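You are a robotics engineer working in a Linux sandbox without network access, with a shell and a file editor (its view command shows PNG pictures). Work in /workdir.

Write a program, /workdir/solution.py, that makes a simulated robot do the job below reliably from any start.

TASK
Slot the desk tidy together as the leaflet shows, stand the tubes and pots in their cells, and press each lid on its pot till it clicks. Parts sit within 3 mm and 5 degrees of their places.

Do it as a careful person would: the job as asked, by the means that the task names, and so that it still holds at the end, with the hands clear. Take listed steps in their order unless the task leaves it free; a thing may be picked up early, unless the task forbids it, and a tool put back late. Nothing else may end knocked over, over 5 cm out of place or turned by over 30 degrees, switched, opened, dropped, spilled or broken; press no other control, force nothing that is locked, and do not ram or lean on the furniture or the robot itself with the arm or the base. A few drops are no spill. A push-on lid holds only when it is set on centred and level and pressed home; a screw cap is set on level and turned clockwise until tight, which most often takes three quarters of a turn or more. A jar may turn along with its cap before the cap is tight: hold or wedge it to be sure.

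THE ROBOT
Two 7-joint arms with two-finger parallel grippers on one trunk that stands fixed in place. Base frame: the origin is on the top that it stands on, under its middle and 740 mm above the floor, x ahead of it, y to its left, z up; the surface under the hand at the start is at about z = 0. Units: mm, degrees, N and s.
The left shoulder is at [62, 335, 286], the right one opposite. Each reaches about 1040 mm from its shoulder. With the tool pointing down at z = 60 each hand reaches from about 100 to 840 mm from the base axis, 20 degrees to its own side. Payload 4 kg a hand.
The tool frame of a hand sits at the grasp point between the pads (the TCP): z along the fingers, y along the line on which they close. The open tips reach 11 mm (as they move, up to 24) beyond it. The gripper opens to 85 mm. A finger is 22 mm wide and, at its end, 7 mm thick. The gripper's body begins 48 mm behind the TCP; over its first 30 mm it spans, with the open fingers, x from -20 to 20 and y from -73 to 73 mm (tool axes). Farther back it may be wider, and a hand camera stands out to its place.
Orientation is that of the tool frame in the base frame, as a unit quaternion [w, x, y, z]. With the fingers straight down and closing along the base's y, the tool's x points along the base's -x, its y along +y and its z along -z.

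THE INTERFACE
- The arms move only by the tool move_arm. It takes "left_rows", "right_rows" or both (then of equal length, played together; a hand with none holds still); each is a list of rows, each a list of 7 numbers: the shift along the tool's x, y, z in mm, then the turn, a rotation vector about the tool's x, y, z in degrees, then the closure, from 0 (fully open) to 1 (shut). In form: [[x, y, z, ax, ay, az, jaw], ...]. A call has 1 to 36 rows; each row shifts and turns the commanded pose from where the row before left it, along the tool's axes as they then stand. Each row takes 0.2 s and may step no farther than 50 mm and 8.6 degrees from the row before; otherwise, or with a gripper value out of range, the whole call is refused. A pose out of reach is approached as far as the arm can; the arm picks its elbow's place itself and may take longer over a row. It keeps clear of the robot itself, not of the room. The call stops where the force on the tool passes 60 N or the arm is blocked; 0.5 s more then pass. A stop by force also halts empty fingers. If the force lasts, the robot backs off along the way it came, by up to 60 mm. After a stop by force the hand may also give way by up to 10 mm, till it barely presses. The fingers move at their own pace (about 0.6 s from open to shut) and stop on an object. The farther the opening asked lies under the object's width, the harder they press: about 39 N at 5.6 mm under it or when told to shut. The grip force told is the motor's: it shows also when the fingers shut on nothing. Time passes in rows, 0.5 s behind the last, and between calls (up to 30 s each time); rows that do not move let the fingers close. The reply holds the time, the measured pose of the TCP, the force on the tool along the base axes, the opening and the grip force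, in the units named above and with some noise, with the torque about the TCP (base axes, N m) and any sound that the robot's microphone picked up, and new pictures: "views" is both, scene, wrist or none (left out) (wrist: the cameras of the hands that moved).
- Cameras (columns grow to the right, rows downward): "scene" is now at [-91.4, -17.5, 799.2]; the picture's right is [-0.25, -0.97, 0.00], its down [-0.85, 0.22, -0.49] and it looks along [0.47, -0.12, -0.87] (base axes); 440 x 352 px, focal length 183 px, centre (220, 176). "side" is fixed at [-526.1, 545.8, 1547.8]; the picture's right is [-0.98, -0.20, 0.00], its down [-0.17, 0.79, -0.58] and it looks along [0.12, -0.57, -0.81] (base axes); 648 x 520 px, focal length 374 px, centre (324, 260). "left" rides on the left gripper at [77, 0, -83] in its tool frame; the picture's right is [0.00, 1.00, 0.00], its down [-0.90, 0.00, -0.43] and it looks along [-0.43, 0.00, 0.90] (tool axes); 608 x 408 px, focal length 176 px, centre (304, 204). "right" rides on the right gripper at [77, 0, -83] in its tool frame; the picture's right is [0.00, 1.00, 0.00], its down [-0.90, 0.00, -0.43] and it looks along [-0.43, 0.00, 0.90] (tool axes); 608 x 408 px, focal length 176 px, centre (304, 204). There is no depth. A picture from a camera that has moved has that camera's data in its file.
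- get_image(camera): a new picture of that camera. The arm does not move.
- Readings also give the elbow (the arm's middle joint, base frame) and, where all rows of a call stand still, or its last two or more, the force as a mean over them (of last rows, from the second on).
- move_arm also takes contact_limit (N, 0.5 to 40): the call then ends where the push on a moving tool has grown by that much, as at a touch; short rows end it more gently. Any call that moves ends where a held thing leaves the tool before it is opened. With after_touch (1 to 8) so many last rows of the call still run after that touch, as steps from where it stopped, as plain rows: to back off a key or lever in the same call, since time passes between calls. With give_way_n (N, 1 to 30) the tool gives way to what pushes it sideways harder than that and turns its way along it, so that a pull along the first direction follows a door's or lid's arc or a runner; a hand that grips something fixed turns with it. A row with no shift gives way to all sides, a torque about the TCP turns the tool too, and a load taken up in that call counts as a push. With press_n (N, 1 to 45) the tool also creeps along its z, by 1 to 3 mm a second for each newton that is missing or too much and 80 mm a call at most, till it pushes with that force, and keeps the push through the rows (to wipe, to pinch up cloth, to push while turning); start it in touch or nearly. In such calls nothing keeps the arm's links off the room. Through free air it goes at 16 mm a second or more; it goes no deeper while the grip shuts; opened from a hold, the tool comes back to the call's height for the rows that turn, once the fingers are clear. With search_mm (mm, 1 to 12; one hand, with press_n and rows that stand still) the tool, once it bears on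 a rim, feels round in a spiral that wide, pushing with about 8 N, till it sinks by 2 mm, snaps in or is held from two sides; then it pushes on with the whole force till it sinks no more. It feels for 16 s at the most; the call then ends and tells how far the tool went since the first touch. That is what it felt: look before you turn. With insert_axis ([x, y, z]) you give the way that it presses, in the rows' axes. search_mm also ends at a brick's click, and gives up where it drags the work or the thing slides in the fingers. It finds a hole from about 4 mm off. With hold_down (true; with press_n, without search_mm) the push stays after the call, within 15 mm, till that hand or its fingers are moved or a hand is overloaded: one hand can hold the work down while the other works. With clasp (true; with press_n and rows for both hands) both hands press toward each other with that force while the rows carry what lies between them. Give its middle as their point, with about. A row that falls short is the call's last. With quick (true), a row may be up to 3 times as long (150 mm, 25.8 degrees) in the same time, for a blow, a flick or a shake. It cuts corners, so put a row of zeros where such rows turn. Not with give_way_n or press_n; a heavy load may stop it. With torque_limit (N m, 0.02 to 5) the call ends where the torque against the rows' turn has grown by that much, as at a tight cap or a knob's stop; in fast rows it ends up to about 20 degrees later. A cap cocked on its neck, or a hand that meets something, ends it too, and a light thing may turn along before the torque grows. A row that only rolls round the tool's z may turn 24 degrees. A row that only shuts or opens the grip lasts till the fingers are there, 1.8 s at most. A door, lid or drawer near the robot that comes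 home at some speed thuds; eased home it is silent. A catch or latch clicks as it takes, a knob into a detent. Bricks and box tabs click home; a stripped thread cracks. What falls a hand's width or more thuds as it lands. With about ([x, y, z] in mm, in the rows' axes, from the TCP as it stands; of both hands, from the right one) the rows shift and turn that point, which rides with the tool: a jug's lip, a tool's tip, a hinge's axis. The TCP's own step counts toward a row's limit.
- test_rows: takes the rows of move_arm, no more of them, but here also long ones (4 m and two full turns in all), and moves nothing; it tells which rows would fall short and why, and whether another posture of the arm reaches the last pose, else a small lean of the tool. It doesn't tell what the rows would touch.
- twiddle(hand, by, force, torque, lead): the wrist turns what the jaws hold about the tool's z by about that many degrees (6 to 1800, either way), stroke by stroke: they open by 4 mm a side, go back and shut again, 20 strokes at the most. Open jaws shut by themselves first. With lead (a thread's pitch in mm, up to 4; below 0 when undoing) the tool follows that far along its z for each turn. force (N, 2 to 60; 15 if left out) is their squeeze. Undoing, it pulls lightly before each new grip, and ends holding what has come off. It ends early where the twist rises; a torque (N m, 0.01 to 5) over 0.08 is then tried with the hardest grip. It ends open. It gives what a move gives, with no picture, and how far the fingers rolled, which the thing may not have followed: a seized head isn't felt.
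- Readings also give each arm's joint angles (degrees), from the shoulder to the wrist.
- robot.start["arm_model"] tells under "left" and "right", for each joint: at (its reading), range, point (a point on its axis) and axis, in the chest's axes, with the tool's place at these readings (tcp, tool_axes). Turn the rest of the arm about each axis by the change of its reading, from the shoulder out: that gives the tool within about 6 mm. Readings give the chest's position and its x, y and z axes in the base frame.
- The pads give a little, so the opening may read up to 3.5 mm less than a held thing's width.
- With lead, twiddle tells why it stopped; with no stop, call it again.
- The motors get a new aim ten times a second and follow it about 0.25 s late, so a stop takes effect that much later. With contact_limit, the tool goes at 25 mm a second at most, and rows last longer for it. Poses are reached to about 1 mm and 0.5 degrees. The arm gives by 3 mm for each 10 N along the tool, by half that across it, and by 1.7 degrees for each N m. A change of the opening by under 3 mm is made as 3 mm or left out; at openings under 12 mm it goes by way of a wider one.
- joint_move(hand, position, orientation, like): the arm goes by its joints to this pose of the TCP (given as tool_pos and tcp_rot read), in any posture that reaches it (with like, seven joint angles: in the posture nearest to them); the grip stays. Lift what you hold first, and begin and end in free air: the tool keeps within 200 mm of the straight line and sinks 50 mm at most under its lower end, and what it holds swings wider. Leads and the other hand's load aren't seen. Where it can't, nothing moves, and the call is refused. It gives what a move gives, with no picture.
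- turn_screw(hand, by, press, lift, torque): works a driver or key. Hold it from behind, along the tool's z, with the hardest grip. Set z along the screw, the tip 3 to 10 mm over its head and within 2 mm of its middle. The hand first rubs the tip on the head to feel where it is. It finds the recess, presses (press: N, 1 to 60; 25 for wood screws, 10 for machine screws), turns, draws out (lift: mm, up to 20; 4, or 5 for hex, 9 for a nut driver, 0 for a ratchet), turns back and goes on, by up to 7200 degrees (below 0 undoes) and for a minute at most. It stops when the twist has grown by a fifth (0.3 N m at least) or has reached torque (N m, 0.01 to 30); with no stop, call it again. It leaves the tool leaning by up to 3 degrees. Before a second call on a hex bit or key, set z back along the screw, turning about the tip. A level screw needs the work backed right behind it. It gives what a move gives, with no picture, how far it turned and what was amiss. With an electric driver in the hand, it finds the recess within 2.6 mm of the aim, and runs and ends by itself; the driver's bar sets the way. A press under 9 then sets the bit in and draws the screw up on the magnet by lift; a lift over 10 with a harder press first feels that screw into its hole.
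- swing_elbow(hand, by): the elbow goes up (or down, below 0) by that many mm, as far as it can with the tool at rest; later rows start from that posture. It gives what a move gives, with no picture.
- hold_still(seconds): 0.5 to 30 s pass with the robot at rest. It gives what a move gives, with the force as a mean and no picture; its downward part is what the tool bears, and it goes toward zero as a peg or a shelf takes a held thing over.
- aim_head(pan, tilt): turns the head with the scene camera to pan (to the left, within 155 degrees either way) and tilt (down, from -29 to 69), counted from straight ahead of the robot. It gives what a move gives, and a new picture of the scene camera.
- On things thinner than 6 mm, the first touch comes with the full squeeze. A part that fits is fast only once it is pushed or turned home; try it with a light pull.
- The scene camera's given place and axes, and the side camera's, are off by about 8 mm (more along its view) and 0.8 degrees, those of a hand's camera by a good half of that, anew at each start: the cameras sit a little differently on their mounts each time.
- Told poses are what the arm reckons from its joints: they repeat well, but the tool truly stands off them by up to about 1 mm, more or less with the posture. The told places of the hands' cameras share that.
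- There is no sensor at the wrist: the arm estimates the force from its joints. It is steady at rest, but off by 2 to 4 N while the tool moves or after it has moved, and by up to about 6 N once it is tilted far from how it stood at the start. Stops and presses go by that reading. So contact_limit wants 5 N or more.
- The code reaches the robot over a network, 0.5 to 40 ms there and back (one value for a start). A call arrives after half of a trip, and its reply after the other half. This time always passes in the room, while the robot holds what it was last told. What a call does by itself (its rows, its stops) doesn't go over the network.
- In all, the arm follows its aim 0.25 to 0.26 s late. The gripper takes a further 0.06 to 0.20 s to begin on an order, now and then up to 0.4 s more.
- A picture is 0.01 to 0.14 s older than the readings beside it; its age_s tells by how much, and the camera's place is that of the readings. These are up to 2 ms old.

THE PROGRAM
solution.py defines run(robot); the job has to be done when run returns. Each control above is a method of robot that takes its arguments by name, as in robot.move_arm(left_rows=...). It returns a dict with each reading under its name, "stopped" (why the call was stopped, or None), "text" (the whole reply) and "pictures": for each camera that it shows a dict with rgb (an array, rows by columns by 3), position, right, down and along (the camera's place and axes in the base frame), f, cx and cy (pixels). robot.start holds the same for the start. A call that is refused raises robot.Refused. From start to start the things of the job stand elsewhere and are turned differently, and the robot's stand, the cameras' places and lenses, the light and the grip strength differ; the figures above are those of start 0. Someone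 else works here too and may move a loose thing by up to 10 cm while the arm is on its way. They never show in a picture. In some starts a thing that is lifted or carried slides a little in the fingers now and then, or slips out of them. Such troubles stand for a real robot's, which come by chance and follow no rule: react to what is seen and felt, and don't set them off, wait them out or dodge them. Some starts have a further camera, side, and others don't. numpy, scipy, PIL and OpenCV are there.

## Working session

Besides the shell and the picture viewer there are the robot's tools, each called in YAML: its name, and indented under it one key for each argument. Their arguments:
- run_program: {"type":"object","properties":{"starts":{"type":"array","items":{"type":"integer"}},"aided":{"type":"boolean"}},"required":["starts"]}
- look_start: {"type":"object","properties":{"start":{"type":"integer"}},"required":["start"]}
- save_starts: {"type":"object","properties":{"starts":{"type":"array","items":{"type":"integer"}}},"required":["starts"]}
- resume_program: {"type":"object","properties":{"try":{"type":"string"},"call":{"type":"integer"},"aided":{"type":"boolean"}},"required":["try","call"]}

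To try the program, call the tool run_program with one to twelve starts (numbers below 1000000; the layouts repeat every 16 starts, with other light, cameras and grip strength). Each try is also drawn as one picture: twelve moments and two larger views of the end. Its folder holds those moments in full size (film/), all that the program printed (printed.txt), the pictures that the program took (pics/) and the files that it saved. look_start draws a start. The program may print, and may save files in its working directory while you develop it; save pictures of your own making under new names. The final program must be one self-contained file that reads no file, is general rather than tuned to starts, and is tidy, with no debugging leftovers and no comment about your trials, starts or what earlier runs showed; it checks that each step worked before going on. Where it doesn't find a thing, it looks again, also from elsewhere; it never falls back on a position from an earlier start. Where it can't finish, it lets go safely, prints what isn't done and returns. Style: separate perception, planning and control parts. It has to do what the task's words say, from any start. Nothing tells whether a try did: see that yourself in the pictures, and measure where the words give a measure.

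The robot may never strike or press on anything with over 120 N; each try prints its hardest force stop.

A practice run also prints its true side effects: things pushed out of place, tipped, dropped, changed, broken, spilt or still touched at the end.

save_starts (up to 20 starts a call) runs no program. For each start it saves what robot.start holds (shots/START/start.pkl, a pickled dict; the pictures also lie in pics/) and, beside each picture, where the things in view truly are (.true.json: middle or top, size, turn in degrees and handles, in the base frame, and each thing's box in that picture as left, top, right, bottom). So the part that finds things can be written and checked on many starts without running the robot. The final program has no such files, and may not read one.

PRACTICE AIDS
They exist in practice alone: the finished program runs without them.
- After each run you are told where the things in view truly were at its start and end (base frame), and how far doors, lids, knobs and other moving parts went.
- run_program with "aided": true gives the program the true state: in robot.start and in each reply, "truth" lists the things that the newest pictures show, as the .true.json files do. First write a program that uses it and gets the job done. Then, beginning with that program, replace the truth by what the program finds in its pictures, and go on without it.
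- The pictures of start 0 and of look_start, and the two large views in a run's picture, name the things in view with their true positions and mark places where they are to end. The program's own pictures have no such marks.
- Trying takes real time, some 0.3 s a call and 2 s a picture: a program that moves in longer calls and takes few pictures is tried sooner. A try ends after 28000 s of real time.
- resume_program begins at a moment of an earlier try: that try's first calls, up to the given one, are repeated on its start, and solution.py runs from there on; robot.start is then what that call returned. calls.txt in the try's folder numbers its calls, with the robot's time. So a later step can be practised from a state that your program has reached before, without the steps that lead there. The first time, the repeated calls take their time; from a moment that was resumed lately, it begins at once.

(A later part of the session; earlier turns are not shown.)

```bash
cd /workdir; dev/pr.sh 012_start16 | cut -c1-220 | head -130; cat dev/vt.py; python3 -c "
import json
d=json.load(open('shots/0/pics/000_scene.true.json'))
for t in d['things']: print(t)
"
```

```text
mount [-2.85 0.87 0.99] [-0.41 0.03 -0.37] base [229.36 -118.55 0.69] -5.61 0.91
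mount [-1.67 0.73 4.94] [-0.15 -0.26 -0.62] base [229.8 -117.26 -0.06] -5.58 0.93
sloping panel 1 left 13 [0. 0. 60.28] 0.0 0.0
 76.2 grip [355.3 162.7 66.5] F [0.5, 0.3, 1.2] op 4.0 21.9 
 base [229.85 -117.25] -5.7 0.95 348 ([230.0, -117.0], -6.0) inhand (([0.18, -0.63, 36.2]), -0.5, 0)
 base [229.45 -116.7] -5.6 0.92 319 ([230.0, -117.0], -6.0) inhand (([0.9 , -1.12, 37.14]), 0.4, 4)
 89.9 in 0 [0.3 -2.09 1.16] [146.4 -110.5 67.6] F [-0.2, -0.9, 1.5] op 4.0 21.1 TOUCH 
 result [-0.29 -0.35 38.] 0 [7.0, 80.0]
sloping panel 2 left 12 [0. 0. 60.28] 0.0 0.0
 105.4 grip [355.1 129.2 65.6] F [-1.3, -0.5, 0.4] op 4.0 21.6 
 base [229.66 -118.65] -4.9 0.84 250 ([230.0, -118.0], -5.0) inhand (([0.55, -0.93, 36.59]), -0.3, 0)
 base [229.45 -118.15] -5.1 0.97 253 ([230.0, -118.0], -5.0) inhand (([-0.09, -0.79, 36.31]), -0.0, 4)
 121.9 in 0 [-0.32 -1.28 1.16] [201.1 -116.8 66.7] F [-1.1, 0.3, 0.7] op 4.0 21.2 TOUCH 
 result [-1.06 -0.54 38.] 0 [7.0, 80.0]
sloping panel 3 left 10 [0. 0. 60.28] 0.0 0.0
 136.3 grip [355.4 95.3 66.3] F [0.2, -0.4, 0.1] op 4.0 21.3 
 base [229.4 -120.01] -4.7 0.80 182 ([230.0, -120.0], -5.0) inhand (([-0.25, -1.08, 36.6]), 0.4, 0)
 base [229.08 -119.32] -4.9 0.92 184 ([230.0, -120.0], -5.0) inhand (([-0.32, -0.73, 37.12]), -0.2, 4)
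 152.9 in 0 [-0.09 -1.61 1.06] [256.9 -122.9 67.3] F [0.3, -1.0, 0.9] op 4.0 21.7 TOUCH 
 result [0.15 -0.55 38.] 0 [7.0, 80.0]
sloping panel 4 left 7 [0. 0. 60.28] 0.0 0.0
 166.5 grip [355.2 60.9 66.3] F [0.2, -0.5, 0.3] op 4.0 21.3 
 base [229.33 -121.54] -5.1 0.64 106 ([229.0, -121.0], -5.0) inhand (([0.03, -0.69, 36.4]), -0.0, 0)
 base [228.85 -121.2] -5.2 0.79 89 ([229.0, -121.0], -5.0) inhand (([0.27, -0.26, 37.01]), -0.0, 4)
 183.0 in 0 [0.05 2.26 0.86] [312.8 -126.4 67.1] F [0.0, -0.2, 1.7] op 4.0 21.7 TOUCH 
 result [0.29 0.35 38.] 0 [7.0, 80.0]
tall slotted panel left 10 [0. 0. 66.28] 0.0 0.0
 195.5 grip [503.6 -100.2 71.7] F [-0.2, -0.4, 1.8] op 4.0 21.0 
 base [229.29 -120.39] -5.0 0.98 164 ([229.0, -121.0], -5.0) inhand (([-0.75, -0.82, 30.9]), -89.5, 0)
 base [228.99 -120.4] -5.1 0.98 150 ([229.0, -121.0], -5.0) inhand (([-0.34, -0.33, 31.2]), -90.0, 0)
 208.4 in 0,0 [-0.33 -0.09 0.06] [234. -65.1 80.7] F [-1.7, -0.2, 1.7] op 4.0 21.1 TOUCH 
 result [0.1 0.22 31.] 0 [15.0, 77.0]
medium slotted panel left 10 [0. 0. 52.28] 0.0 0.0
 222.5 grip [470.2 -100.2 58.6] F [-1.0, -0.9, 1.6] op 4.0 21.2 
 base [228.97 -120.81] -5.3 0.99 110 ([229.0, -121.0], -5.0) inhand (([0.33, -0.59, 24.2]), -89.8, 0)
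 base [228.73 -120.56] -5.2 0.97 99 ([229.0, -121.0], -5.0) inhand (([0.14, -0.61, 24.4]), -89.8, 0)
 235.7 in 0,0 [0.1 0.55 0.06] [229.1 -119.9 67.6] F [-0.3, -0.8, 1.6] op 4.0 21.5 TOUCH 
 result [0.91 1.08 24.] 0 [15.0, 63.0]
low slotted panel left 8 [0. 0. 38.28] 0.0 0.0
 251.1 grip [436.1 -99.7 44.1] F [-2.5, 0.0, 0.8] op 4.0 21.6 
 base [228.58 -121.77] -5.1 0.99 73 ([229.0, -121.0], -5.0) inhand (([-0.54, -0.37, 17.4]), -89.9, 0)
 base [228.84 -120.73] -5.0 0.92 73 ([229.0, -121.0], -5.0) inhand (([-0.51, -0.57, 17.]), -89.9, 0)
 262.9 in 0,0 [-0.55 -0.56 0.06] [223.1 -176.9 53.1] F [0.0, -0.2, 1.8] op 4.0 21.0 TOUCH 
 result [-0.1 -0.22 17.] 0 [15.0, 49.0]
purple tube left 16 [0. 0. 91.06] 220.0 260.0
 278.2 grip [110.4 -247.6 91.1] F [0.4, -0.2, 0.6] op 42.9 6.7 
 base [228.8 -121.31] -5.9 0.50 36 ([229.0, -121.0], -5.0) inhand (([0.32, 1.16, 44.1]), '', 0)
 base [228.98 -120.09] -4.9 0.98 79 ([229.0, -121.0], -5.0) inhand (([0.39, 0.48, 43.6]), '', 1)
 289.6 in 0,0 [0.61 -0.44 -0.34] [287.4 -97. 105.7] F [-0.9, 0.1, 1.3] op 42.9 6.8 TOUCH 
 result [0.77 0.05 44.] 0 [15.0, 103.0]
teal tube right 10 [0. 0. 102.09] 120.0 190.0
 306.5 grip [391. -381.9 101.9] F [0.5, -1.2, 1.4] op 43.2 8.5 
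 base [229.04 -121.24] -4.8 0.68 85 ([229.0, -121.0], -5.0) inhand (([-0.69, -0.53, 50.4]), '', 1)
 base [229.27 -120.35] -5.2 0.83 57 ([229.0, -121.0], -5.0) inhand (([-0.32, -0.15, 49.9]), '', 1)
 320.2 in 0,0 [0.8 0.92 -0.34] [232.2 -91.6 116.5] F [-1.0, -3.5, 0.9] op 43.2 8.8 TOUCH 
 result [1.46 1.24 50.] 0 [15.0, 115.0]
blue tube right 5 [0. 0. 114.09] 120.0 180.0
 332.1 grip [424.3 -284.6 114.3] F [-1.6, -0.2, 0.8] op 43.5 7.9 
 base [230.65 -121.53] -4.9 0.77 86 ([229.0, -121.0], -5.0) inhand (([-0.74, -0.1 , 56.9]), '', 0)
 USE TRUTH
 base [228.46 -121.46] -4.8 0.75 79 ([229.0, -121.0], -5.0) inhand (([-0.43, -0.99, 56.2]), '', 0)
 348.7 in 0,0 [0.12 -0.71 -2.4] [175.2 -89.3 126.9] F [-1.7, -3.0, 6.6] op 43.5 9.1 
 result [0.41 -0.74 56.] 0 [15.0, 127.0]
yellow pot right 14 [0. 0. 72.59] 40.0 90.0
 363.3 grip [489.4 -408.6 72.6] F [-0.8, 0.1, 1.3] op 42.9 6.6 
 base [220.82 -120.4] -5.0 0.72 79 ([229.0, -121.0], -5.0) inhand (([-0.06, 0.62, 30.3]), '', 1)
 USE TRUTH
 base [229.33 -120.72] -5.3 0.75 89 ([229.0, -121.0], -5.0) inhand (([0.35, -0.27, 31.]), '', 1)
 378.3 in 0,0 [-0.09 0.39 -0.6] [282.5 -153. 87.] F [0.6, -1.6, 0.2] op 42.9 6.1 TOUCH 
 result [-0.33 -0.26 31.] 0 [15.0, 77.0]
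orange pot left 25 [0. 0. 72.59] 80.0 130.0
 398.6 grip [298.6 -242.7 73.2] F [1.0, -1.0, 0.9] op 43.2 6.9 
 base [229.29 -120.9] -5.0 0.69 86 ([229.0, -121.0], -5.0) inhand (([0.35, 0.61, 31.2]), '', 0)
 base [229.05 -120.47] -5.1 0.88 101 ([229.0, -121.0], -5.0) inhand (([-0.29, 0.57, 32.]), '', 0)
 410.0 in 0,0 [-0.02 -0.77 -0.5] [226. -149.1 87.7] F [-0.6, -0.5, 1.8] op 43.2 7.0 TOUCH 
 result [-0.55 -0.15 31.] 0 [15.0, 77.0]
red pot left 36 [0. 0. 73.53] 220.0 120.0
 426.8 grip [176.7 -351.5 74.] F [-0.2, 0.2, 2.1] op 43.2 7.4 
 base [229.07 -120.3] -4.9 0.90 78 ([229.0, -121.0], -5.0) inhand (([0.15, -0.03, 31.5]), '', 1)
 base [229.07 -120.25] -5.1 0.93 83 ([229.0, -121.0], -5.0) inhand (([0.08, 0.45, 31.]), '', 1)
 441.7 in 0,0 [-0.36 0.31 -0.5] [170.4 -142.5 88.5] F [0.1, -0.3, 2.4] op 43.2 7.3 TOUCH 
 result [-0.86 0.94 31.] 0 [15.0, 77.0]
orange pot lid left 10 [0. 0. 38.23] 180.0 130.0
 459.2 grip [482. 180.3 37.9] F [0.7, -1.3, 1.5] op 14.7 25.3 
 base [228.77 -120.04] -5.0 0.79 96 ([229.0, -121.0], -5.0) inhand (([0.09, 0.37, 13.]), '', 0)
 base [228.81 -120.19] -5.0 0.84 98 ([229.0, -121.0], -5.0) inhand (([0.49, -0.28, 12.8]), '', 0)
 470.0 in 0,0 [0.02 0.37 3.4] [226.6 -147.6 110.3] F [-1.1, 0.6, 2.5] op 14.7 24.1 TOUCH 
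 472.6 press [0.79 -1.91 2.1] [227. -149.6 109.] F [-2.9, 6.8, 27.5] op 14.7 24.7 ['heard: snap']
 result [-0.64 0.84 15.] 0 [71.0, 97.0]
red pot lid left 16 [0. 0. 38.23] 150.0 130.0
 486.0 grip [193.8 122.9 38.1] F [-0.3, -0.7, 1.4] op 14.7 24.8 
 base [228.78 -120.61] -4.9 0.90 95 ([229.0, -121.0], -5.0) inhand (([0.02, -0.05, 13.5]), '', 1)
 base [228.8 -120.35] -5.0 0.90 95 ([229.0, -121.0], -5.0) inhand (([0.1 , -0.11, 13.3]), '', 1)
 499.1 in 0,0 [-0.28 -0.49 3.1] [170.9 -144.2 110.2] F [-0.5, -0.9, 0.9] op 14.7 25.0 TOUCH 
 501.6 press [0.51 -1.46 -1.8] [171.5 -145.1 105.3] F [-1.0, 5.3, 27.8] op 14.7 24.8 ['heard: snap']
 result [0.23 0.03 15.] 0 [71.0, 97.0]
517.7
import numpy as np,cv2,json,pickle
def load(f):
    p=json.load(open(f[:-4]+'.json')); p={k:(np.array(v) if isinstance(v,list) else v) for k,v in p.items()}
    p['rgb']=cv2.imread(f)[...,::-1].copy(); return p
def proj(p,P):
    d=np.asarray(P,float)-p['position']; z=d@p['along']
    return np.stack([p['cx']+p['f']*(d@p['right'])/z,p['cy']+p['f']*(d@p['down'])/z],-1)
def rect(p,o,u,v,ur,vr,res=5,grid=10,gain=1,off=0.5):
    a=np.arange(ur[0],ur[1],1/res);b=np.arange(vr[1],vr[0],-1/res)
    P=np.array(o,float)+a[None,:,None]*np.array(u,float)+b[:,None,None]*np.array(v,float)
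    q=(proj(p,P)-off).astype(np.float32)
    im=cv2.remap(p['rgb'],q[...,0],q[...,1],cv2.INTER_CUBIC)
    if gain!=1: im=(255*(im/255.)**(1/gain)).astype(np.uint8)
    if grid:
        for g in range(int(np.ceil(ur[0]/grid))*grid,int(ur[1]),grid):
            c=int((g-ur[0])*res); cv2.line(im,(c,0),(c,8),(0,255,255),1); cv2.putText(im,str(g),(c-10,20),0,0.35,(0,255,255),1)
            for h in range(int(np.ceil(vr[0]/grid))*grid,int(vr[1]),grid):
                r=int((vr[1]-h)*res); cv2.circle(im,(c,r),1,(0,255,255),-1)
        for h in range(int(np.ceil(vr[0]/grid))*grid,int(vr[1]),grid):
            r=int((vr[1]-h)*res); cv2.putText(im,str(h),(2,r+4),0,0.35,(0,255,255),1)
    return im
def save(f,ims,cols=1):
    if not isinstance(ims,list): ims=[ims]
    ims=[i if i.ndim==3 else np.dstack([i]*3) for i in ims]
    H=max(i.shape[0] for i in ims);W=max(i.shape[1] for i in ims)
    ims=[np.pad(i,((0,H-i.shape[0]),(0,W-i.shape[1]),(0,0))) for i in ims]
    while len(ims)%cols: ims.append(np.zeros_like(ims[0]))
    cv2.imwrite(f,np.vstack([np.hstack(ims[i:i+cols]) for i in range(0,len(ims),cols)])[...,::-1])
{'name': 'grooved base', 'centre': [230.0, -117.0, 8.0], 'size': [200.0, 151.0, 15.0], 'yaw': -6.0, 'tilt': 0, 'foot_top_z': [0.0, 15.0], 'box': [207, 176, 245, 220]}
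{'name': 'sloping panel', 'centre': [355.0, 163.0, 43.0], 'size': [4.0, 136.0, 73.0], 'yaw': -90.0, 'tilt': 0, 'foot_top_z': [6.0, 79.0], 'box': [158, 167, 165, 198]}
{'name': 'sloping panel', 'centre': [355.0, 129.0, 43.0], 'size': [4.0, 136.0, 73.0], 'yaw': -90.0, 'tilt': 0, 'foot_top_z': [6.0, 79.0], 'box': [165, 165, 172, 197]}
{'name': 'sloping panel', 'centre': [355.0, 95.0, 43.0], 'size': [4.0, 136.0, 73.0], 'yaw': -90.0, 'tilt': 0, 'foot_top_z': [6.0, 79.0], 'box': [172, 164, 179, 195]}
{'name': 'sloping panel', 'centre': [355.0, 61.0, 43.0], 'size': [4.0, 136.0, 73.0], 'yaw': -90.0, 'tilt': 0, 'foot_top_z': [6.0, 79.0], 'box': [179, 163, 186, 194]}
{'name': 'low slotted panel', 'centre': [436.0, -100.0, 23.0], 'size': [192.0, 4.0, 34.0], 'yaw': -90.0, 'tilt': 0, 'foot_top_z': [6.0, 40.0], 'box': [194, 155, 230, 165]}
{'name': 'medium slotted panel', 'centre': [470.0, -100.0, 30.0], 'size': [192.0, 4.0, 48.0], 'yaw': -90.0, 'tilt': 0, 'foot_top_z': [6.0, 54.0], 'box': [192, 148, 229, 160]}
{'name': 'tall slotted panel', 'centre': [504.0, -100.0, 37.0], 'size': [192.0, 4.0, 62.0], 'yaw': -90.0, 'tilt': 0, 'foot_top_z': [6.0, 68.0], 'box': [191, 141, 227, 155]}
{'name': 'blue pen tube', 'centre': [424.0, -285.0, 56.0], 'size': [44.0, 44.0, 112.0], 'yaw': 99.0, 'tilt': 0, 'foot_top_z': [0.0, 112.0], 'box': [242, 141, 254, 161]}
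{'name': 'teal pen tube', 'centre': [391.0, -382.0, 50.0], 'size': [44.0, 44.0, 100.0], 'yaw': 6.0, 'tilt': 0, 'foot_top_z': [0.0, 100.0], 'box': [262, 144, 275, 163]}
{'name': 'purple pen tube', 'centre': [110.0, -248.0, 44.0], 'size': [44.0, 44.0, 88.0], 'yaw': -104.0, 'tilt': 0, 'foot_top_z': [0.0, 88.0], 'box': [255, 204, 269, 220]}
{'name': 'red little pot', 'centre': [177.0, -351.0, 31.0], 'size': [44.0, 44.0, 62.0], 'yaw': -178.0, 'tilt': 0, 'foot_top_z': [0.0, 62.0], 'box': [271, 187, 284, 201]}
{'name': 'orange little pot', 'centre': [299.0, -243.0, 31.0], 'size': [44.0, 44.0, 62.0], 'yaw': -86.0, 'tilt': 0, 'foot_top_z': [0.0, 62.0], 'box': [242, 169, 252, 183]}
{'name': 'yellow little pot', 'centre': [489.0, -409.0, 31.0], 'size': [44.0, 44.0, 62.0], 'yaw': 30.0, 'tilt': 0, 'foot_top_z': [0.0, 62.0], 'box': [260, 134, 271, 147]}
{'name': 'red pot lid', 'centre': [193.0, 123.0, 13.0], 'size': [44.0, 44.0, 26.0], 'yaw': -98.0, 'tilt': 0, 'foot_top_z': [0.0, 26.0], 'box': [170, 211, 180, 221]}
{'name': 'orange pot lid', 'centre': [482.0, 180.0, 13.0], 'size': [44.0, 44.0, 26.0], 'yaw': 17.0, 'tilt': 0, 'foot_top_z': [0.0, 26.0], 'box': [154, 162, 162, 169]}
```

View /workdir/start0/pics/000_scene.png

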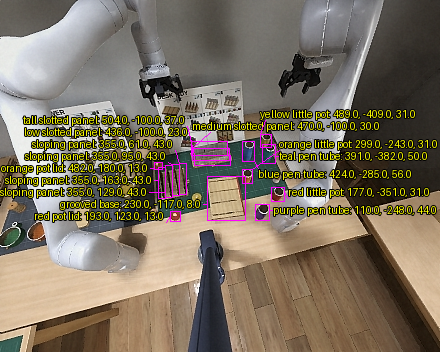

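```bash
cd /workdir; cat > dev/t.py <<'E'
from dv import *
V=views((12,16))
print(len(V))
for i,v in enumerate(V[:24]): print(i,v.side,v.tool.pos,round(v.tool.heading),v.opening)
save('pics/m.png',[pic(V[i],1.3,text=i) for i in (0,1,8,9)],2)
E
python3 dev/t.py
```

```text
109
0 right [ 399.9 -270.1  379.6] -180 85.1
1 right [ 220.1 -169.6  379.9] -90 85.1
2 right [ 239.8 -147.8  167.8] -9 85.1
3 right [ 263.8 -119.7  166.7] -68 85.1
4 right [ 270.1 -165.3  182.5] -158 85.1
5 right [159.3 -99.1 167. ] -138 85.1
6 right [284.8 -91.3 202.8] -249 85.1
7 right [ 154.8 -116.1  167.3] -233 85.1
8 left [253.2  60.3 381. ] -270 85.1
9 left [400.1 150.9 379.8] -180 85.1
10 left [ 197.5 -112.3  167.2] -129 85.1
11 left [ 210.4 -145.7  167.7] -189 85.1
12 left [ 166.6 -128.3  183.6] 81 85.1
13 left [280.7 -67.  167.4] -259 85.1
14 left [ 224.3 -178.8  203.3] -9 85.1
15 left [269.1 -54.8 167.3] 6 85.1
16 left [355.2 163.1 167. ] 0 14.4
17 left [355.3 162.7  66.5] 0 14.4
18 left [355.3 162.7  66.5] 0 4.0
19 left [ 147.1 -109.1  201.3] 84 4.0
20 left [ 146.4 -109.1   84.4] 85 4.0
21 left [ 146.3 -110.1  186.2] 84 10.9
22 left [355.7 128.9 166.2] 0 14.1
23 left [355.1 129.2  65.6] 0 14.1
```

View /workdir/pics/m.png

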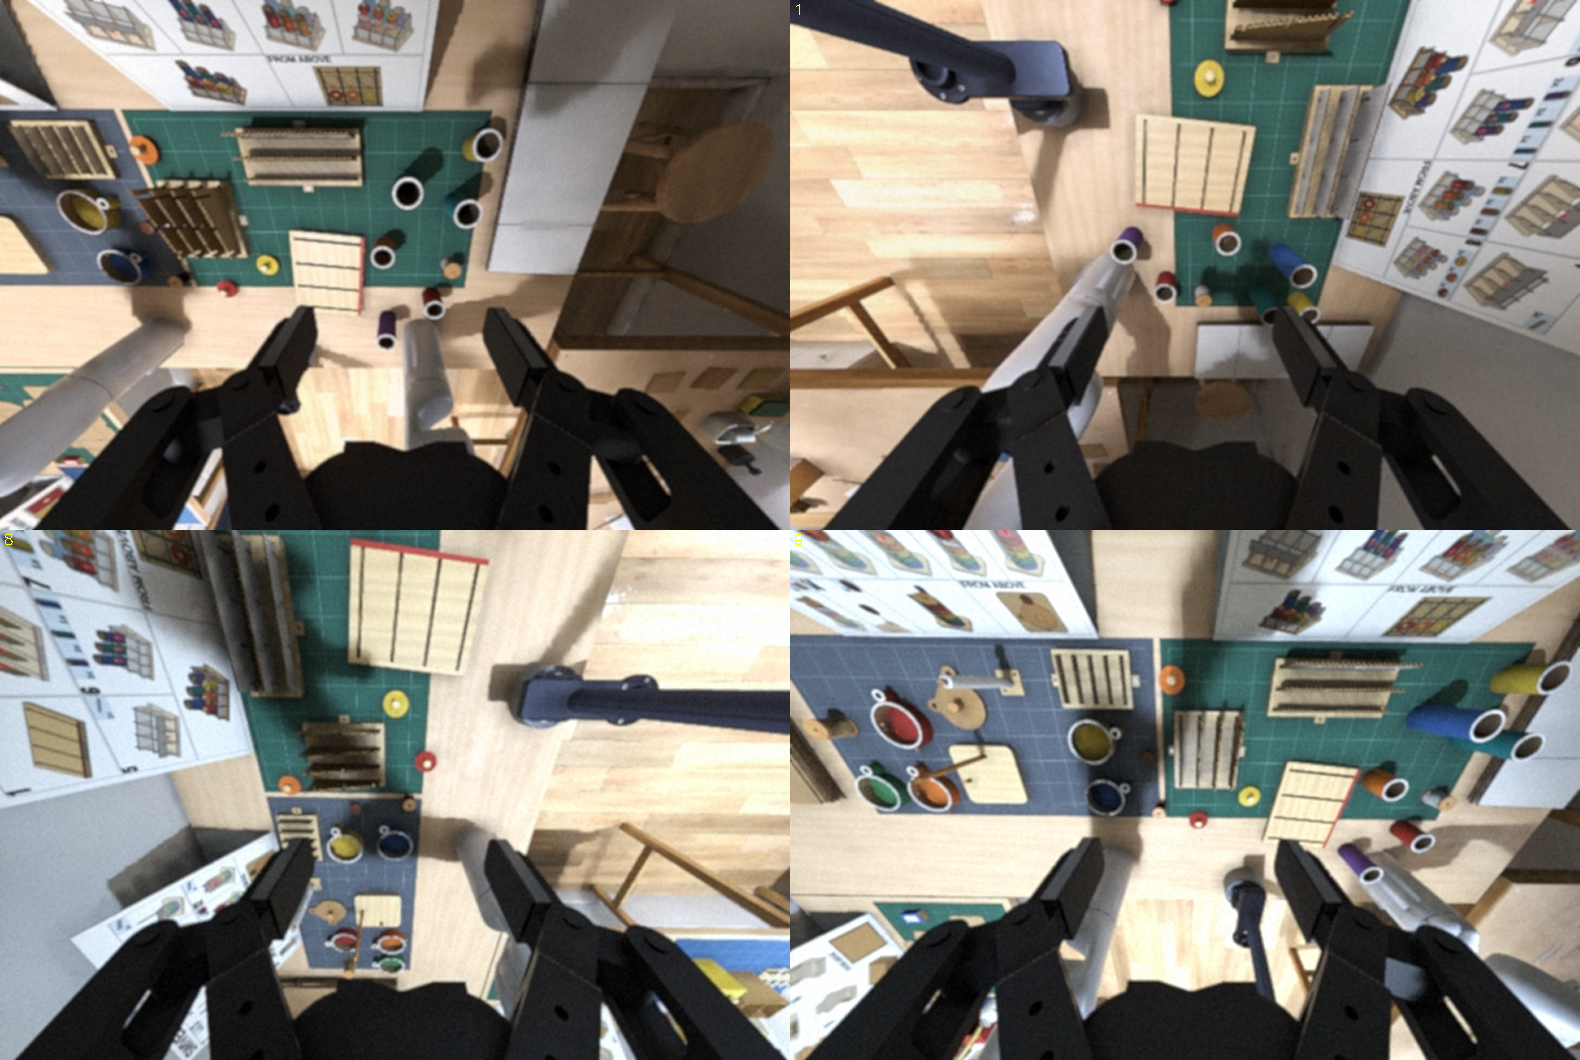

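```bash
cd /workdir; cat > dev/t.py <<'E'
from dv import *
V=views((12,16))
for i,v in enumerate(V):
    if i>=36: print(i,v.side[0],v.tool.pos.round(),round(v.tool.heading),v.opening,end=' | ')
cr=(154,20,454,330)
save('pics/m.png',[pic(V[i],1.3,cr,text=i) for i in (16,17,40,41,70,71,72,73,74,75,94,95)],4)
E
python3 dev/t.py
```

```text
36 l [355.  61.  66.] 0 4.0 | 37 l [ 313. -126.  202.] 85 4.0 | 38 l [ 313. -128.   84.] 85 4.0 | 39 l [ 313. -128.  187.] 85 10.9 | 40 l [504. -99. 166.] -270 14.1 | 41 l [ 504. -100.   72.] -270 14.1 | 42 l [ 504. -100.   72.] -270 4.0 | 43 l [234. -66. 208.] -185 4.0 | 44 l [234. -65. 146.] -185 4.0 | 45 l [234. -65. 187.] -185 10.9 | 46 l [ 470. -100.  168.] -270 14.1 | 47 l [ 470. -100.   59.] -270 14.1 | 48 l [ 470. -100.   59.] 90 4.0 | 49 l [ 230. -120.  194.] -185 4.0 | 50 l [ 229. -121.  120.] -185 4.0 | 51 l [ 229. -120.  187.] -185 10.9 | 52 l [ 436. -100.  166.] -270 14.1 | 53 l [ 436. -100.   44.] -270 14.1 | 54 l [ 436. -100.   44.] -270 4.0 | 55 l [ 223. -176.  181.] -185 4.0 | 56 l [ 223. -177.   93.] -185 4.0 | 57 l [ 224. -177.  187.] -185 10.9 | 58 l [ 113. -246.  168.] -141 58.4 | 59 l [ 110. -247.   91.] -140 58.4 | 60 l [ 110. -248.   91.] -140 42.9 | 61 l [ 110. -248.  159.] -140 42.9 | 62 l [288. -99. 176.] -106 42.9 | 63 l [287. -96. 187.] -105 49.6 | 64 r [ 390. -383.  168.] -240 58.4 | 65 r [ 391. -382.  102.] -240 57.9 | 66 r [ 391. -382.  102.] -240 43.2 | 67 r [232. -91. 244.] -175 43.2 | 68 r [232. -94. 187.] -175 43.2 | 69 r [232. -92. 187.] -175 48.8 | 70 r [ 424. -285.  166.] -240 57.9 | 71 r [ 424. -285.  114.] -240 57.9 | 72 r [ 424. -285.  114.] -240 43.5 | 73 r [175. -88. 256.] -185 43.5 | 74 r [176. -89. 199.] -185 43.5 | 75 r [175. -89. 186.] -185 48.8 | 76 r [ 488. -410.  168.] 40 57.9 | 77 r [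 489. -409.   72.] 40 57.9 | 78 r [ 489. -409.   73.] 40 42.9 | 79 r [ 282. -154.  214.] 85 42.9 | 80 r [ 283. -153.  144.] 85 42.9 | 81 r [ 283. -153.  186.] 85 49.6 | 82 l [ 299. -243.  166.] 80 58.4 | 83 l [ 299. -243.   73.] 80 58.4 | 84 l [ 299. -243.   73.] 80 43.2 | 85 l [ 227. -148.  215.] -235 43.2 | 86 l [ 226. -148.  144.] -235 43.2 | 87 l [ 226. -149.  187.] -235 48.8 | 88 l [ 177. -351.  166.] -140 58.9 | 89 l [ 177. -351.   74.] -140 58.9 | 90 l [ 177. -351.   74.] -140 43.2 | 91 l [ 171. -143.  216.] -245 43.2 | 92 l [ 170. -144.  145.] -245 43.2 | 93 l [ 169. -142.  187.] -245 48.8 | 94 l [482. 180. 167.] -180 27.5 | 95 l [482. 180.  38.] -180 27.5 | 96 l [482. 180.  38.] -180 14.7 | 97 l [ 227. -148.  179.] -235 14.7 | 98 l [ 226. -148.  121.] -235 14.7 | 99 l [ 227. -147.  186.] -235 20.3 | 100 l [193. 123. 167.] -210 27.5 | 101 l [194. 123.  38.] -210 27.5 | 102 l [194. 123.  38.] -210 14.7 | 103 l [ 172. -143.  180.] -235 14.7 | 104 l [ 172. -144.  122.] -235 14.7 | 105 l [ 171. -144.  187.] -235 21.1 | 106 l [ 241. -120.  208.] 1 21.1 | 107 l [ 228. -108.  209.] -269 21.1 | 108 l [ 217. -121.  209.] -180 21.1 | 
```

View /workdir/pics/m.png

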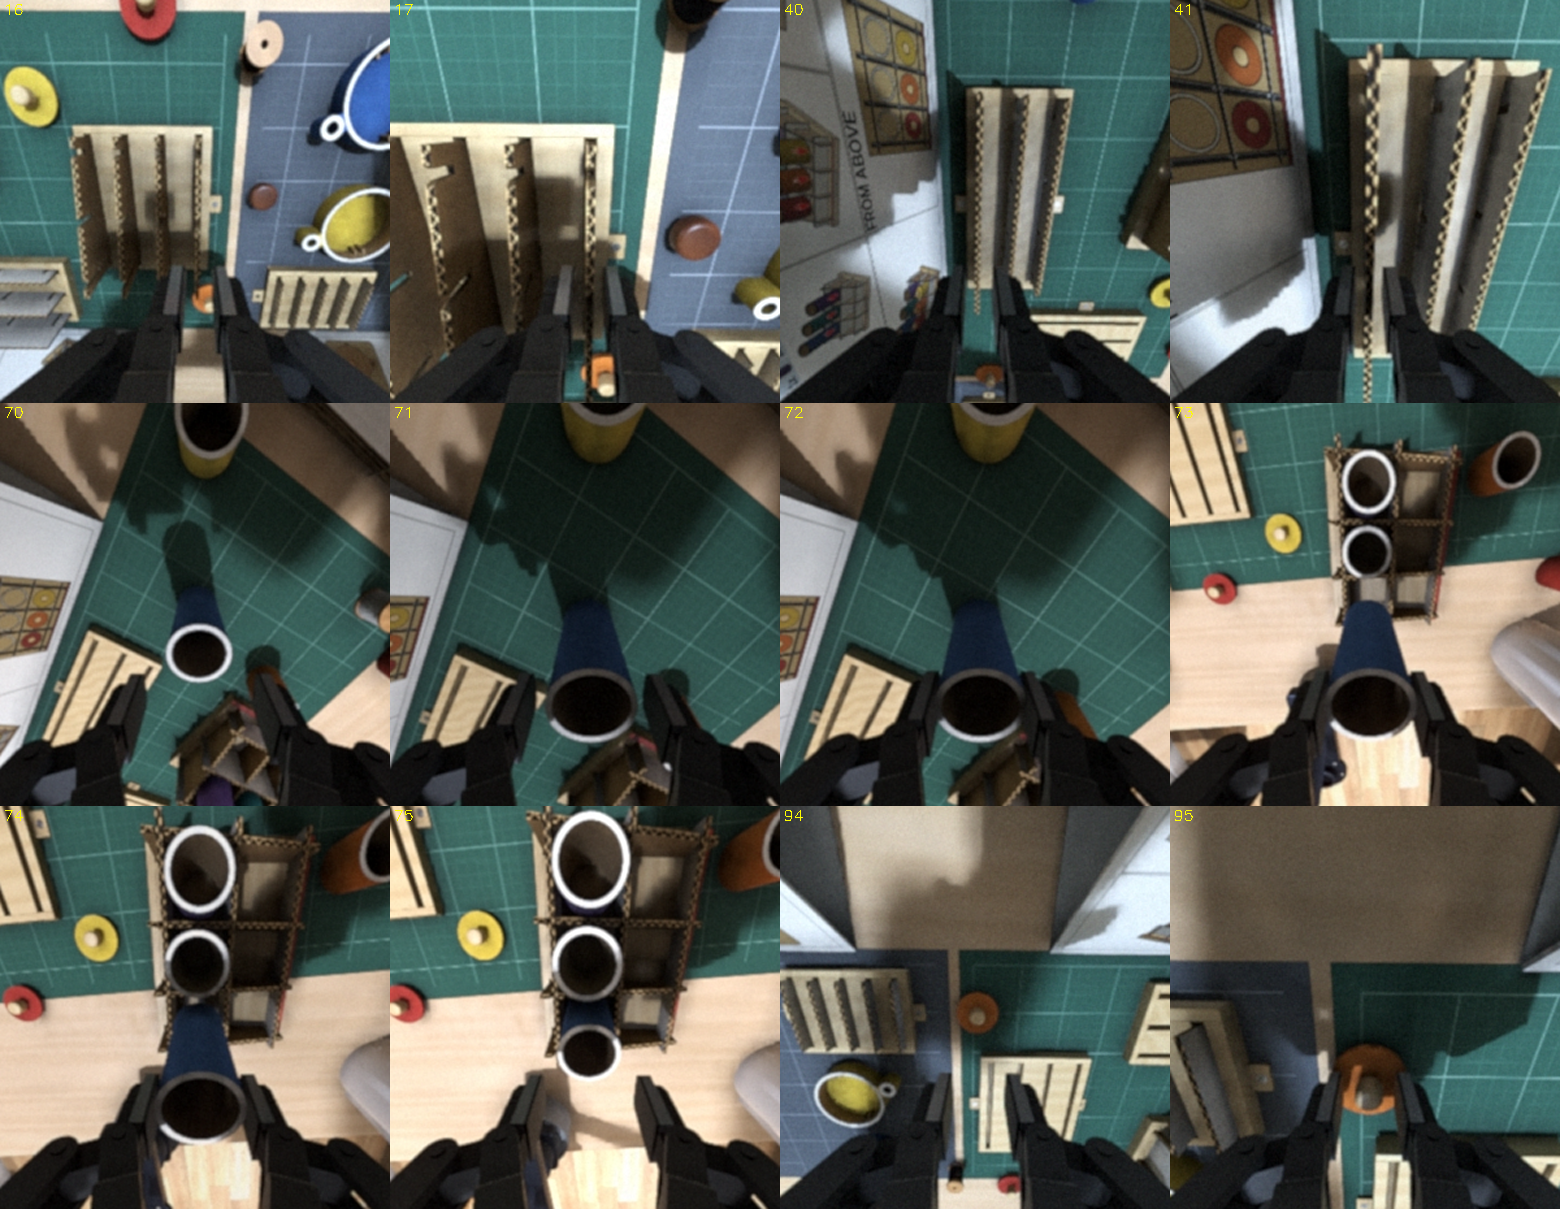

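```bash
cd /workdir; sed -i 's/^PLUG = 8.0/PLUG = 6.0/' dev/src/10_kit.py; cat > dev/t.py <<'E'
from dv import *
# colours of walls and lids, rim radii
def hue(c):
    c=np.float32(c)[None,None]; return cv2.cvtColor(c/255,cv2.COLOR_RGB2HSV)[0,0]
for s in (16,20,21,28):
    V=views((12,s)); T=truth(s)
    for n,t in T.items():
        if 'tube' in n or 'little' in n or 'lid' in n:
            out=[]
            for v in V[:16]:
                c=np.array([*t['centre'][:2],0.]); h=t['foot_top_z'][1]
                if 'lid' in n: P=c+np.r_[circle(14,11),circle(18,11)]
                else:
                    P=c+np.concatenate([circle(22,z) for z in np.linspace(8,h-8,6)]); nrm=np.tile(circle(1,0),(6,1))
                    P=P[(unit(v.camera.pos-P)*nrm).sum(1)>0.25]
                if len(P)<8: continue
                P=P[v.sees(P)]
                if len(P)<8: continue
                col=np.median(v.pick(v.rgb,v.project(P)),0); out.append(hue(col))
            out=np.array(out); out[:,0]=wrap(out[:,0])
            print(s,n,len(out),'hue',np.percentile(out[:,0],[10,50,90]).round(),'sat',np.percentile(out[:,1],[10,50,90]),'val',np.percentile(out[:,2],[10,50,90]))
E
python3 dev/t.py
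```

```text
16 blue pen tube 10 hue [-145. -142. -141.] sat [0.57 0.63 0.67] val [0.23 0.36 0.44]
16 teal pen tube 9 hue [-178. -173.  -94.] sat [0.59 0.64 0.66] val [0.16 0.31 0.39]
16 purple pen tube 14 hue [-93. -82. -64.] sat [0.33 0.39 0.46] val [0.23 0.32 0.35]
16 red little pot 11 hue [3. 4. 6.] sat [0.61 0.65 0.7 ] val [0.27 0.39 0.44]
16 orange little pot 14 hue [22. 23. 27.] sat [0.65 0.72 0.79] val [0.3  0.36 0.52]
16 yellow little pot 7 hue [-52.  48.  51.] sat [0.41 0.59 0.61] val [0.25 0.4  0.46]
16 red pot lid 13 hue [1. 2. 3.] sat [0.56 0.59 0.63] val [0.67 0.68 0.72]
16 orange pot lid 7 hue [25. 25. 28.] sat [0.53 0.6  0.67] val [0.31 0.7  0.82]
20 blue pen tube 2 hue [-142. -141. -141.] sat [0.57 0.58 0.59] val [0.32 0.32 0.32]
20 teal pen tube 8 hue [-178. -175.  177.] sat [0.35 0.57 0.6 ] val [0.17 0.25 0.29]
20 purple pen tube 7 hue [-100.  -98.  -82.] sat [0.43 0.44 0.47] val [0.15 0.28 0.32]
20 red little pot 12 hue [4. 5. 8.] sat [0.66 0.67 0.8 ] val [0.18 0.33 0.41]
20 orange little pot 12 hue [21. 22. 23.] sat [0.75 0.78 0.85] val [0.26 0.46 0.58]
20 yellow little pot 9 hue [42. 46. 50.] sat [0.63 0.66 0.73] val [0.24 0.4  0.48]
20 red pot lid 15 hue [2. 3. 5.] sat [0.62 0.65 0.7 ] val [0.51 0.6  0.7 ]
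20 orange pot lid 13 hue [24. 25. 25.] sat [0.7  0.71 0.72] val [0.62 0.81 0.86]
21 blue pen tube 8 hue [-147. -143.   11.] sat [0.31 0.62 0.64] val [0.06 0.23 0.29]
21 teal pen tube 10 hue [-175. -173.  177.] sat [0.6  0.63 0.66] val [0.13 0.24 0.28]
21 purple pen tube 11 hue [-63. -57. -53.] sat [0.32 0.34 0.38] val [0.16 0.17 0.21]
21 red little pot 10 hue [4. 5. 9.] sat [0.64 0.78 0.84] val [0.1  0.16 0.31]
21 orange little pot 13 hue [22. 23. 24.] sat [0.77 0.83 0.86] val [0.28 0.33 0.36]
21 yellow little pot 13 hue [45. 47. 50.] sat [0.62 0.68 0.7 ] val [0.22 0.44 0.49]
21 red pot lid 15 hue [2. 2. 4.] sat [0.6  0.63 0.64] val [0.55 0.61 0.62]
21 orange pot lid 8 hue [24. 25. 25.] sat [0.66 0.67 0.74] val [0.49 0.69 0.74]
28 blue pen tube 7 hue [-144. -141. -140.] sat [0.6  0.65 0.69] val [0.23 0.38 0.48]
28 teal pen tube 9 hue [-176. -171.  -95.] sat [0.28 0.62 0.68] val [0.18 0.25 0.4 ]
28 purple pen tube 14 hue [-110. -102.  -86.] sat [0.44 0.48 0.5 ] val [0.18 0.31 0.42]
28 red little pot 15 hue [4. 6. 6.] sat [0.65 0.69 0.76] val [0.28 0.3  0.37]
28 orange little pot 12 hue [23. 24. 28.] sat [0.63 0.7  0.73] val [0.26 0.41 0.53]
28 yellow little pot 8 hue [46. 48. 50.] sat [0.57 0.63 0.66] val [0.44 0.56 0.59]
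28 red pot lid 12 hue [-2. -0.  1.] sat [0.56 0.6  0.62] val [0.67 0.72 0.74]
28 orange pot lid 8 hue [25. 27. 36.] sat [0.44 0.63 0.66] val [0.66 0.77 0.85]
```

```bash
cd /workdir; python3 - <<'E'
import re
p='dev/src/10_kit.py'; s=open(p).read()
s=s.replace('''CUP_RADIUS = 22.0
''','''CUP_RADIUS = 22.0
CUP_BORE = 18.5
''')
s=s.replace('''    """A tube or a pot."""
    hue: float
''','''    """A tube or a pot; its colour is a hue and how far the light may shift that."""
    colour: tuple
''')
s=s.replace('''    pot: Cup
    width = 2 * KNOB_RADIUS
''','''    colour: tuple
    pot: Cup
    width = 2 * KNOB_RADIUS
''')
s=s.replace('''TUBES = [Cup(f"{name} tube", level(column * PITCH, PITCH / 2, BASE_TOP), height, hue)
         for name, column, height, hue in (("purple", 1, 88.0, 270.0), ("teal", 0, 100.0, 180.0), ("blue", -1, 112.0, 220.0))]
POTS = [Cup(f"{name} pot", level(column * PITCH, -PITCH / 2, BASE_TOP), 62.0, hue)
        for name, column, hue in (("yellow", 1, 52.0), ("orange", 0, 25.0), ("red", -1, 0.0))]
LIDS = [Lid(f"{pot.name} lid", pot.home.shifted((pot.height - PLUG) * UP), 26.0, pot) for pot in POTS]
''','''TUBES = [Cup(f"{name} tube", level(column * PITCH, PITCH / 2, BASE_TOP), height, COLOURS[name])
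         for name, column, height in (("purple", 1, 88.0), ("teal", 0, 100.0), ("blue", -1, 112.0))]
POTS = [Cup(f"{name} pot", level(column * PITCH, -PITCH / 2, BASE_TOP), 62.0, COLOURS[name])
        for name, column in (("yellow", 1), ("orange", 0), ("red", -1))]
LIDS = [Lid(f"{pot.name} lid", pot.home.shifted((pot.height - PLUG) * UP), 26.0, pot.colour, pot) for pot in POTS]
''')
s=s.replace('''PLUG = 6.0
''','''PLUG = 6.0
COLOURS = {"purple": (278.0, 40.0), "teal": (187.0, 15.0), "blue": (218.0, 17.0),
           "yellow": (51.0, 14.0), "orange": (24.0, 10.0), "red": (1.0, 12.0)}
''')
open(p,'w').write(s)
p='dev/src/20_view.py'; s=open(p).read()
s=s.replace('''GREENNESS = (0.0, 1.0, 0.0)
''','''GREEN = (0.0, 1.0, 0.0)
BLUE = (0.0, 0.0, 1.0)
''')
s=s.replace('''@dataclass
class Match:''','''def silhouette(view, pose, bodies, mix, label=0, spacing=4.0):
    """The outline that a thing made of convex bodies, each given by its corners, shows in the view."""
    eye, solids, outline = pose.local(view.camera.pos), [Solid(corners) for corners in bodies], []
    for corners, solid in zip(bodies, solids):
        ring = corners[cv2.convexHull(view.project(pose.apply(corners)).astype(np.float32), returnPoints=False).ravel()]
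        normals = unit(np.cross(np.roll(ring, -1, 0) - ring, ring - eye))
        edges = sum(line_edge(start, end, normal * np.sign(normal @ (start - corners.mean(0))), mix, label, spacing)
                    for start, end, normal in zip(ring, np.roll(ring, -1, 0), normals))
        for other in solids:
            if other is not solid:
                edges = edges[~other.hides(eye, 4 * edges.points - 3 * eye, 1.0)]
        outline.append(edges)
    return sum(outline)


@dataclass
class Match:''')
s=s.replace('''    return np.stack([radius''','''    return np.stack([radius''')
open(p,'w').write(s)
p='dev/src/25_base.py'; s=open(p).read()
s=s.replace('GREENNESS','GREEN').replace('GLARE = 0.3\n','')
s=s[:s.index('def find_bare_base')]+'''def front_redness(views, base):
    """How much redder the views show the base's front edge than its back edge."""
    def redness(v):
        points = base.apply([[u, v, BASE_TOP] for u in np.arange(-90.0, 91.0, 6.0)])
        colours = np.concatenate([view.colours(points) for view in views]) + 12.0
        return np.median(np.log(colours) @ REDNESS) if len(colours) else 0.0

    return redness(-FRONT_STRIPE) - redness(FRONT_STRIPE)


def find_bare_base(view):
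    """The base as one view shows it, with a camera that may sit some way off its told place."""
    plain = BASE_EDGES[BASE_EDGES.label == GROOVE_EDGE]
    (_, guess), = Area(*TABLE, 3.0).search([view], BASE_EDGES[BASE_EDGES.label != RED_EDGE], np.arange(0.0, 180.0, 3.0))
    guess = fit_edges([view], plain, guess, (60, 0, 10, 0, 0, 30), (3, 2)).pose
    fits = [fit_edges([view], BASE_EDGES, guess.nudged([0, along, 0, 0, 0, yaw]), (60, 60, 10, 0, 0, 30), (3, 2, 2))
            for yaw in (0.0, 180.0) for along in (-3.5, 3.5)]
    return max(fits, key=lambda fit: front_redness([view], fit.pose) + fit.share())
'''
open(p,'w').write(s)
p='dev/src/10_kit.py'; s=open(p).read()
s=s.replace('GROOVE_FLOOR = 6.0\n','FRONT_STRIPE = 72.0\nGROOVE_FLOOR = 6.0\n')
open(p,'w').write(s)
p='dev/src/20_view.py'; s=open(p).read()
s=s.replace('''        return seen


@dataclass
class Edges''','''        return seen

    def colours(self, points, blockers=()):
        """The colours of those of the points that are in sight."""
        if not len(points):
            return np.zeros((0, 3), np.float32)
        return self.pick(self.rgb, self.project(points))[self.sees(points, blockers)]


@dataclass
class Edges''')
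open(p,'w').write(s)
E
cat > dev/src/26_parts.py <<'E'
def block(half, top):
    return np.array(list(itertools.product((-half[0], half[0]), (-half[1], half[1]), (0.0, top))))


def fit_rack(views, rack, guess, panels, reaches=(4, 2, 2)):
    """The rack's pose by its outline against the mat, with those of its panels that still stand in it."""
    bodies = [block(rack.half, RACK_TOP)] + [rack.seat(panel).apply(panel.corners()) for panel in panels]
    return fit_edges(views, lambda view, pose: silhouette(view, pose, bodies, REDNESS), guess, FLAT, reaches, contrast=0.12)


def find_rack(views, rack, base):
    """The full rack, by the outline of its tray first and then by that of its panels."""
    corners = block(rack.half, 0.0)[[0, 2, 6, 4]] + 0.7 * RACK_TOP * UP
    tray = sum(line_edge(a, b, unit((a + b) * [1, 1, 0]), REDNESS) for a, b in zip(corners, np.roll(corners, -1, 0)))
    places = Area(*TABLE, 3.0).search(views, tray, np.arange(0.0, 180.0, 3.0), count=6, apart=40.0)
    fits = [fit_rack(views, rack, spun(place, spin), rack.panels) for _, place in places for spin in (0.0, 180.0)
            if np.linalg.norm(place.pos - base.pos) > 100.0]
    return max(fits, key=Fit.share)


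def tint(part, colours):
    """How well each of the colours agrees with the part's, from 0 to 1."""
    hue, saturation, _ = cv2.cvtColor(np.float32(colours)[None] / 255.0, cv2.COLOR_RGB2HSV)[0].T
    least = 0.12 if part.colour[1] > 30.0 else 0.33
    return np.exp(-(wrap(hue - part.colour[0]) / part.colour[1]) ** 2) * np.clip((saturation - least) / 0.15, 0.0, 1.0)


def chroma(part):
    """The colour mix in which the part stands out, whatever the light."""
    logs = np.log(cv2.cvtColor(np.float32([[[part.colour[0], 0.65, 1.0]]]), cv2.COLOR_HSV2RGB)[0, 0])
    return tuple(2.0 * (logs - logs.mean()) / np.ptp(logs))


def colour_share(part, views, pose, blockers=()):
    """How much of a cup's wall, or of a lid's disc, shows the part's colour."""
    colours = []
    for view in views:
        if isinstance(part, Lid):
            points = np.r_[circle(13.0, LID_DISC), circle(18.0, LID_DISC)]
        else:
            points = np.concatenate([circle(CUP_RADIUS, z) for z in np.linspace(8.0, part.height - 8.0, 6)])
            facing = (unit(pose.local(view.camera.pos) - points) * points)[:, :2].sum(1) / CUP_RADIUS
            points = points[facing > 0.15]
        colours.append(view.colours(pose.apply(points), blockers))
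    colours = np.concatenate(colours)
    return float(tint(part, colours).mean()) if len(colours) > 8 else 0.0


INNER_RIM, OUTER_RIM, WALL = range(3)


def top_edges(part):
    """The edges of a cup's white rim, or of a lid's disc."""
    if isinstance(part, Lid):
        return circle_edge(CUP_RADIUS, (PLUG + LID_DISC) / 2, 1.0, chroma(part))
    return (circle_edge(CUP_BORE, part.height, -1.0, BRIGHTNESS, INNER_RIM)
            + circle_edge(CUP_RADIUS, part.height, 1.0, BLUE, OUTER_RIM))


def fit_round(views, part, guess, slack=(20, 20, 0, 0, 0, 0), reaches=(3, 2, 2), blockers=()):
    disc = np.r_[circle(CUP_RADIUS, PLUG, 32), circle(CUP_RADIUS, LID_DISC, 32)]
    edges = (lambda view, pose: silhouette(view, pose, [disc], chroma(part))) if isinstance(part, Lid) else top_edges(part)
    return fit_edges(views, edges, guess, slack, reaches, blockers, contrast=0.12)


def find_round(views, part, area, count=5):
    """Where an upright cup or lid may stand on the table: (how sure that is, its pose) pairs, best first."""
    found = []
    for _, place in area.search(views, top_edges(part), count=count):
        fit = fit_round(views, part, place)
        found.append((fit.share(within=1.2) * colour_share(part, views, fit.pose), fit.pose, _, fit.share(within=1.2)))
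    return sorted(found, key=lambda pair: -pair[0])


E
python3 - <<'E'
p='/workdir/dev/src/35_plan.py'; s=open(p).read()
d='''def spun(pose, angle):
    return pose @ level(0.0, 0.0, 0.0, angle)


'''
s=s.replace(d,''); open(p,'w').write(s)
p='/workdir/dev/src/00_head.py'; s=open(p).read()
s=s.replace('def pointing_down',d+'def pointing_down'); open(p,'w').write(s)
E
cat > dev/t.py <<'E'
from dv import *
import time
for s in range(16,32):
    V=views((10 if s<24 else 11,s))[1:5]; T=truth(s); b=T['grooved base']
    out=[]
    for v in V:
        f=find_bare_base(v); out.append(f"{np.linalg.norm(f.pose.pos[:2]-b['centre'][:2]):4.0f} {wrap(f.pose.yaw-b['yaw']):4.0f} s{f.share():.2f} n{f.count():3d} r{front_redness([v],f.pose):.2f}")
    print(s,' | '.join(out))
E
python3 dev/t.py
```

```text
16    8    0 s0.97 n411 r0.68 |    6   -0 s0.99 n357 r0.31 |    9    0 s0.87 n346 r0.37 |    4    0 s0.99 n419 r0.43
17    3   -0 s0.98 n417 r0.42 |    5   -0 s0.97 n413 r0.43 |    6   -1 s1.00 n423 r0.38 |    5   -1 s0.99 n420 r0.53
18    4   -0 s0.99 n421 r0.67 |    2   -0 s0.98 n414 r0.44 |    9    0 s0.83 n341 r0.40 |    7    0 s0.86 n364 r0.56
19    7   -1 s0.95 n404 r0.45 |    5   -1 s0.97 n357 r0.42 |    7   -0 s0.99 n358 r0.47 |    6    0 s0.92 n389 r0.62
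20    5    0 s0.84 n357 r0.54 |    8    1 s0.81 n266 r0.49 |    6   -1 s0.82 n274 r0.42 |    1   -0 s0.86 n364 r0.58
21    5    0 s1.00 n423 r0.49 |    7    0 s1.00 n424 r0.35 |    3   -0 s0.99 n420 r0.28 |    2   -0 s1.00 n424 r0.43
22    8   -0 s0.96 n406 r0.55 |    6   -0 s0.85 n346 r0.48 |    7   -0 s0.93 n379 r0.41 |    5   -0 s1.00 n423 r0.58
23    8   -1 s0.98 n414 r0.34 |    7   -1 s0.97 n410 r0.28 |    2   -1 s1.00 n424 r0.36 |    4   -1 s1.00 n388 r0.52
24    8    1 s0.90 n381 r0.52 |    4    1 s0.78 n317 r0.49 |    6    0 s0.94 n338 r0.40 |    3    0 s1.00 n360 r0.55
25    6    0 s1.00 n422 r0.53 |    6    0 s1.00 n424 r0.46 |    8    0 s0.99 n420 r0.37 |    8    0 s1.00 n424 r0.53
26    4   -0 s0.99 n419 r0.36 |    3    0 s1.00 n423 r0.32 |    6    0 s1.00 n424 r0.36 |    6    1 s1.00 n389 r0.55
27    2    0 s1.00 n423 r0.49 |    3    0 s1.00 n422 r0.46 |    8   -1 s1.00 n424 r0.43 |    9   -0 s1.00 n423 r0.54
28   10    0 s1.00 n424 r0.48 |   10    0 s1.00 n422 r0.34 |    3    0 s1.00 n422 r0.32 |    3    0 s1.00 n424 r0.45
29    2    0 s1.00 n424 r0.38 |    3    0 s0.97 n413 r0.40 |    3   -0 s1.00 n423 r0.27 |    2   -0 s0.93 n339 r0.43
30    7   -0 s1.00 n424 r0.41 |    7   -0 s0.98 n416 r0.32 |    5    0 s1.00 n423 r0.36 |    5   -0 s1.00 n424 r0.51
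31    3    0 s0.99 n421 r0.41 |    3    0 s0.98 n415 r0.45 |    7   -0 s1.00 n424 r0.39 |    7    0 s1.00 n422 r0.48
```

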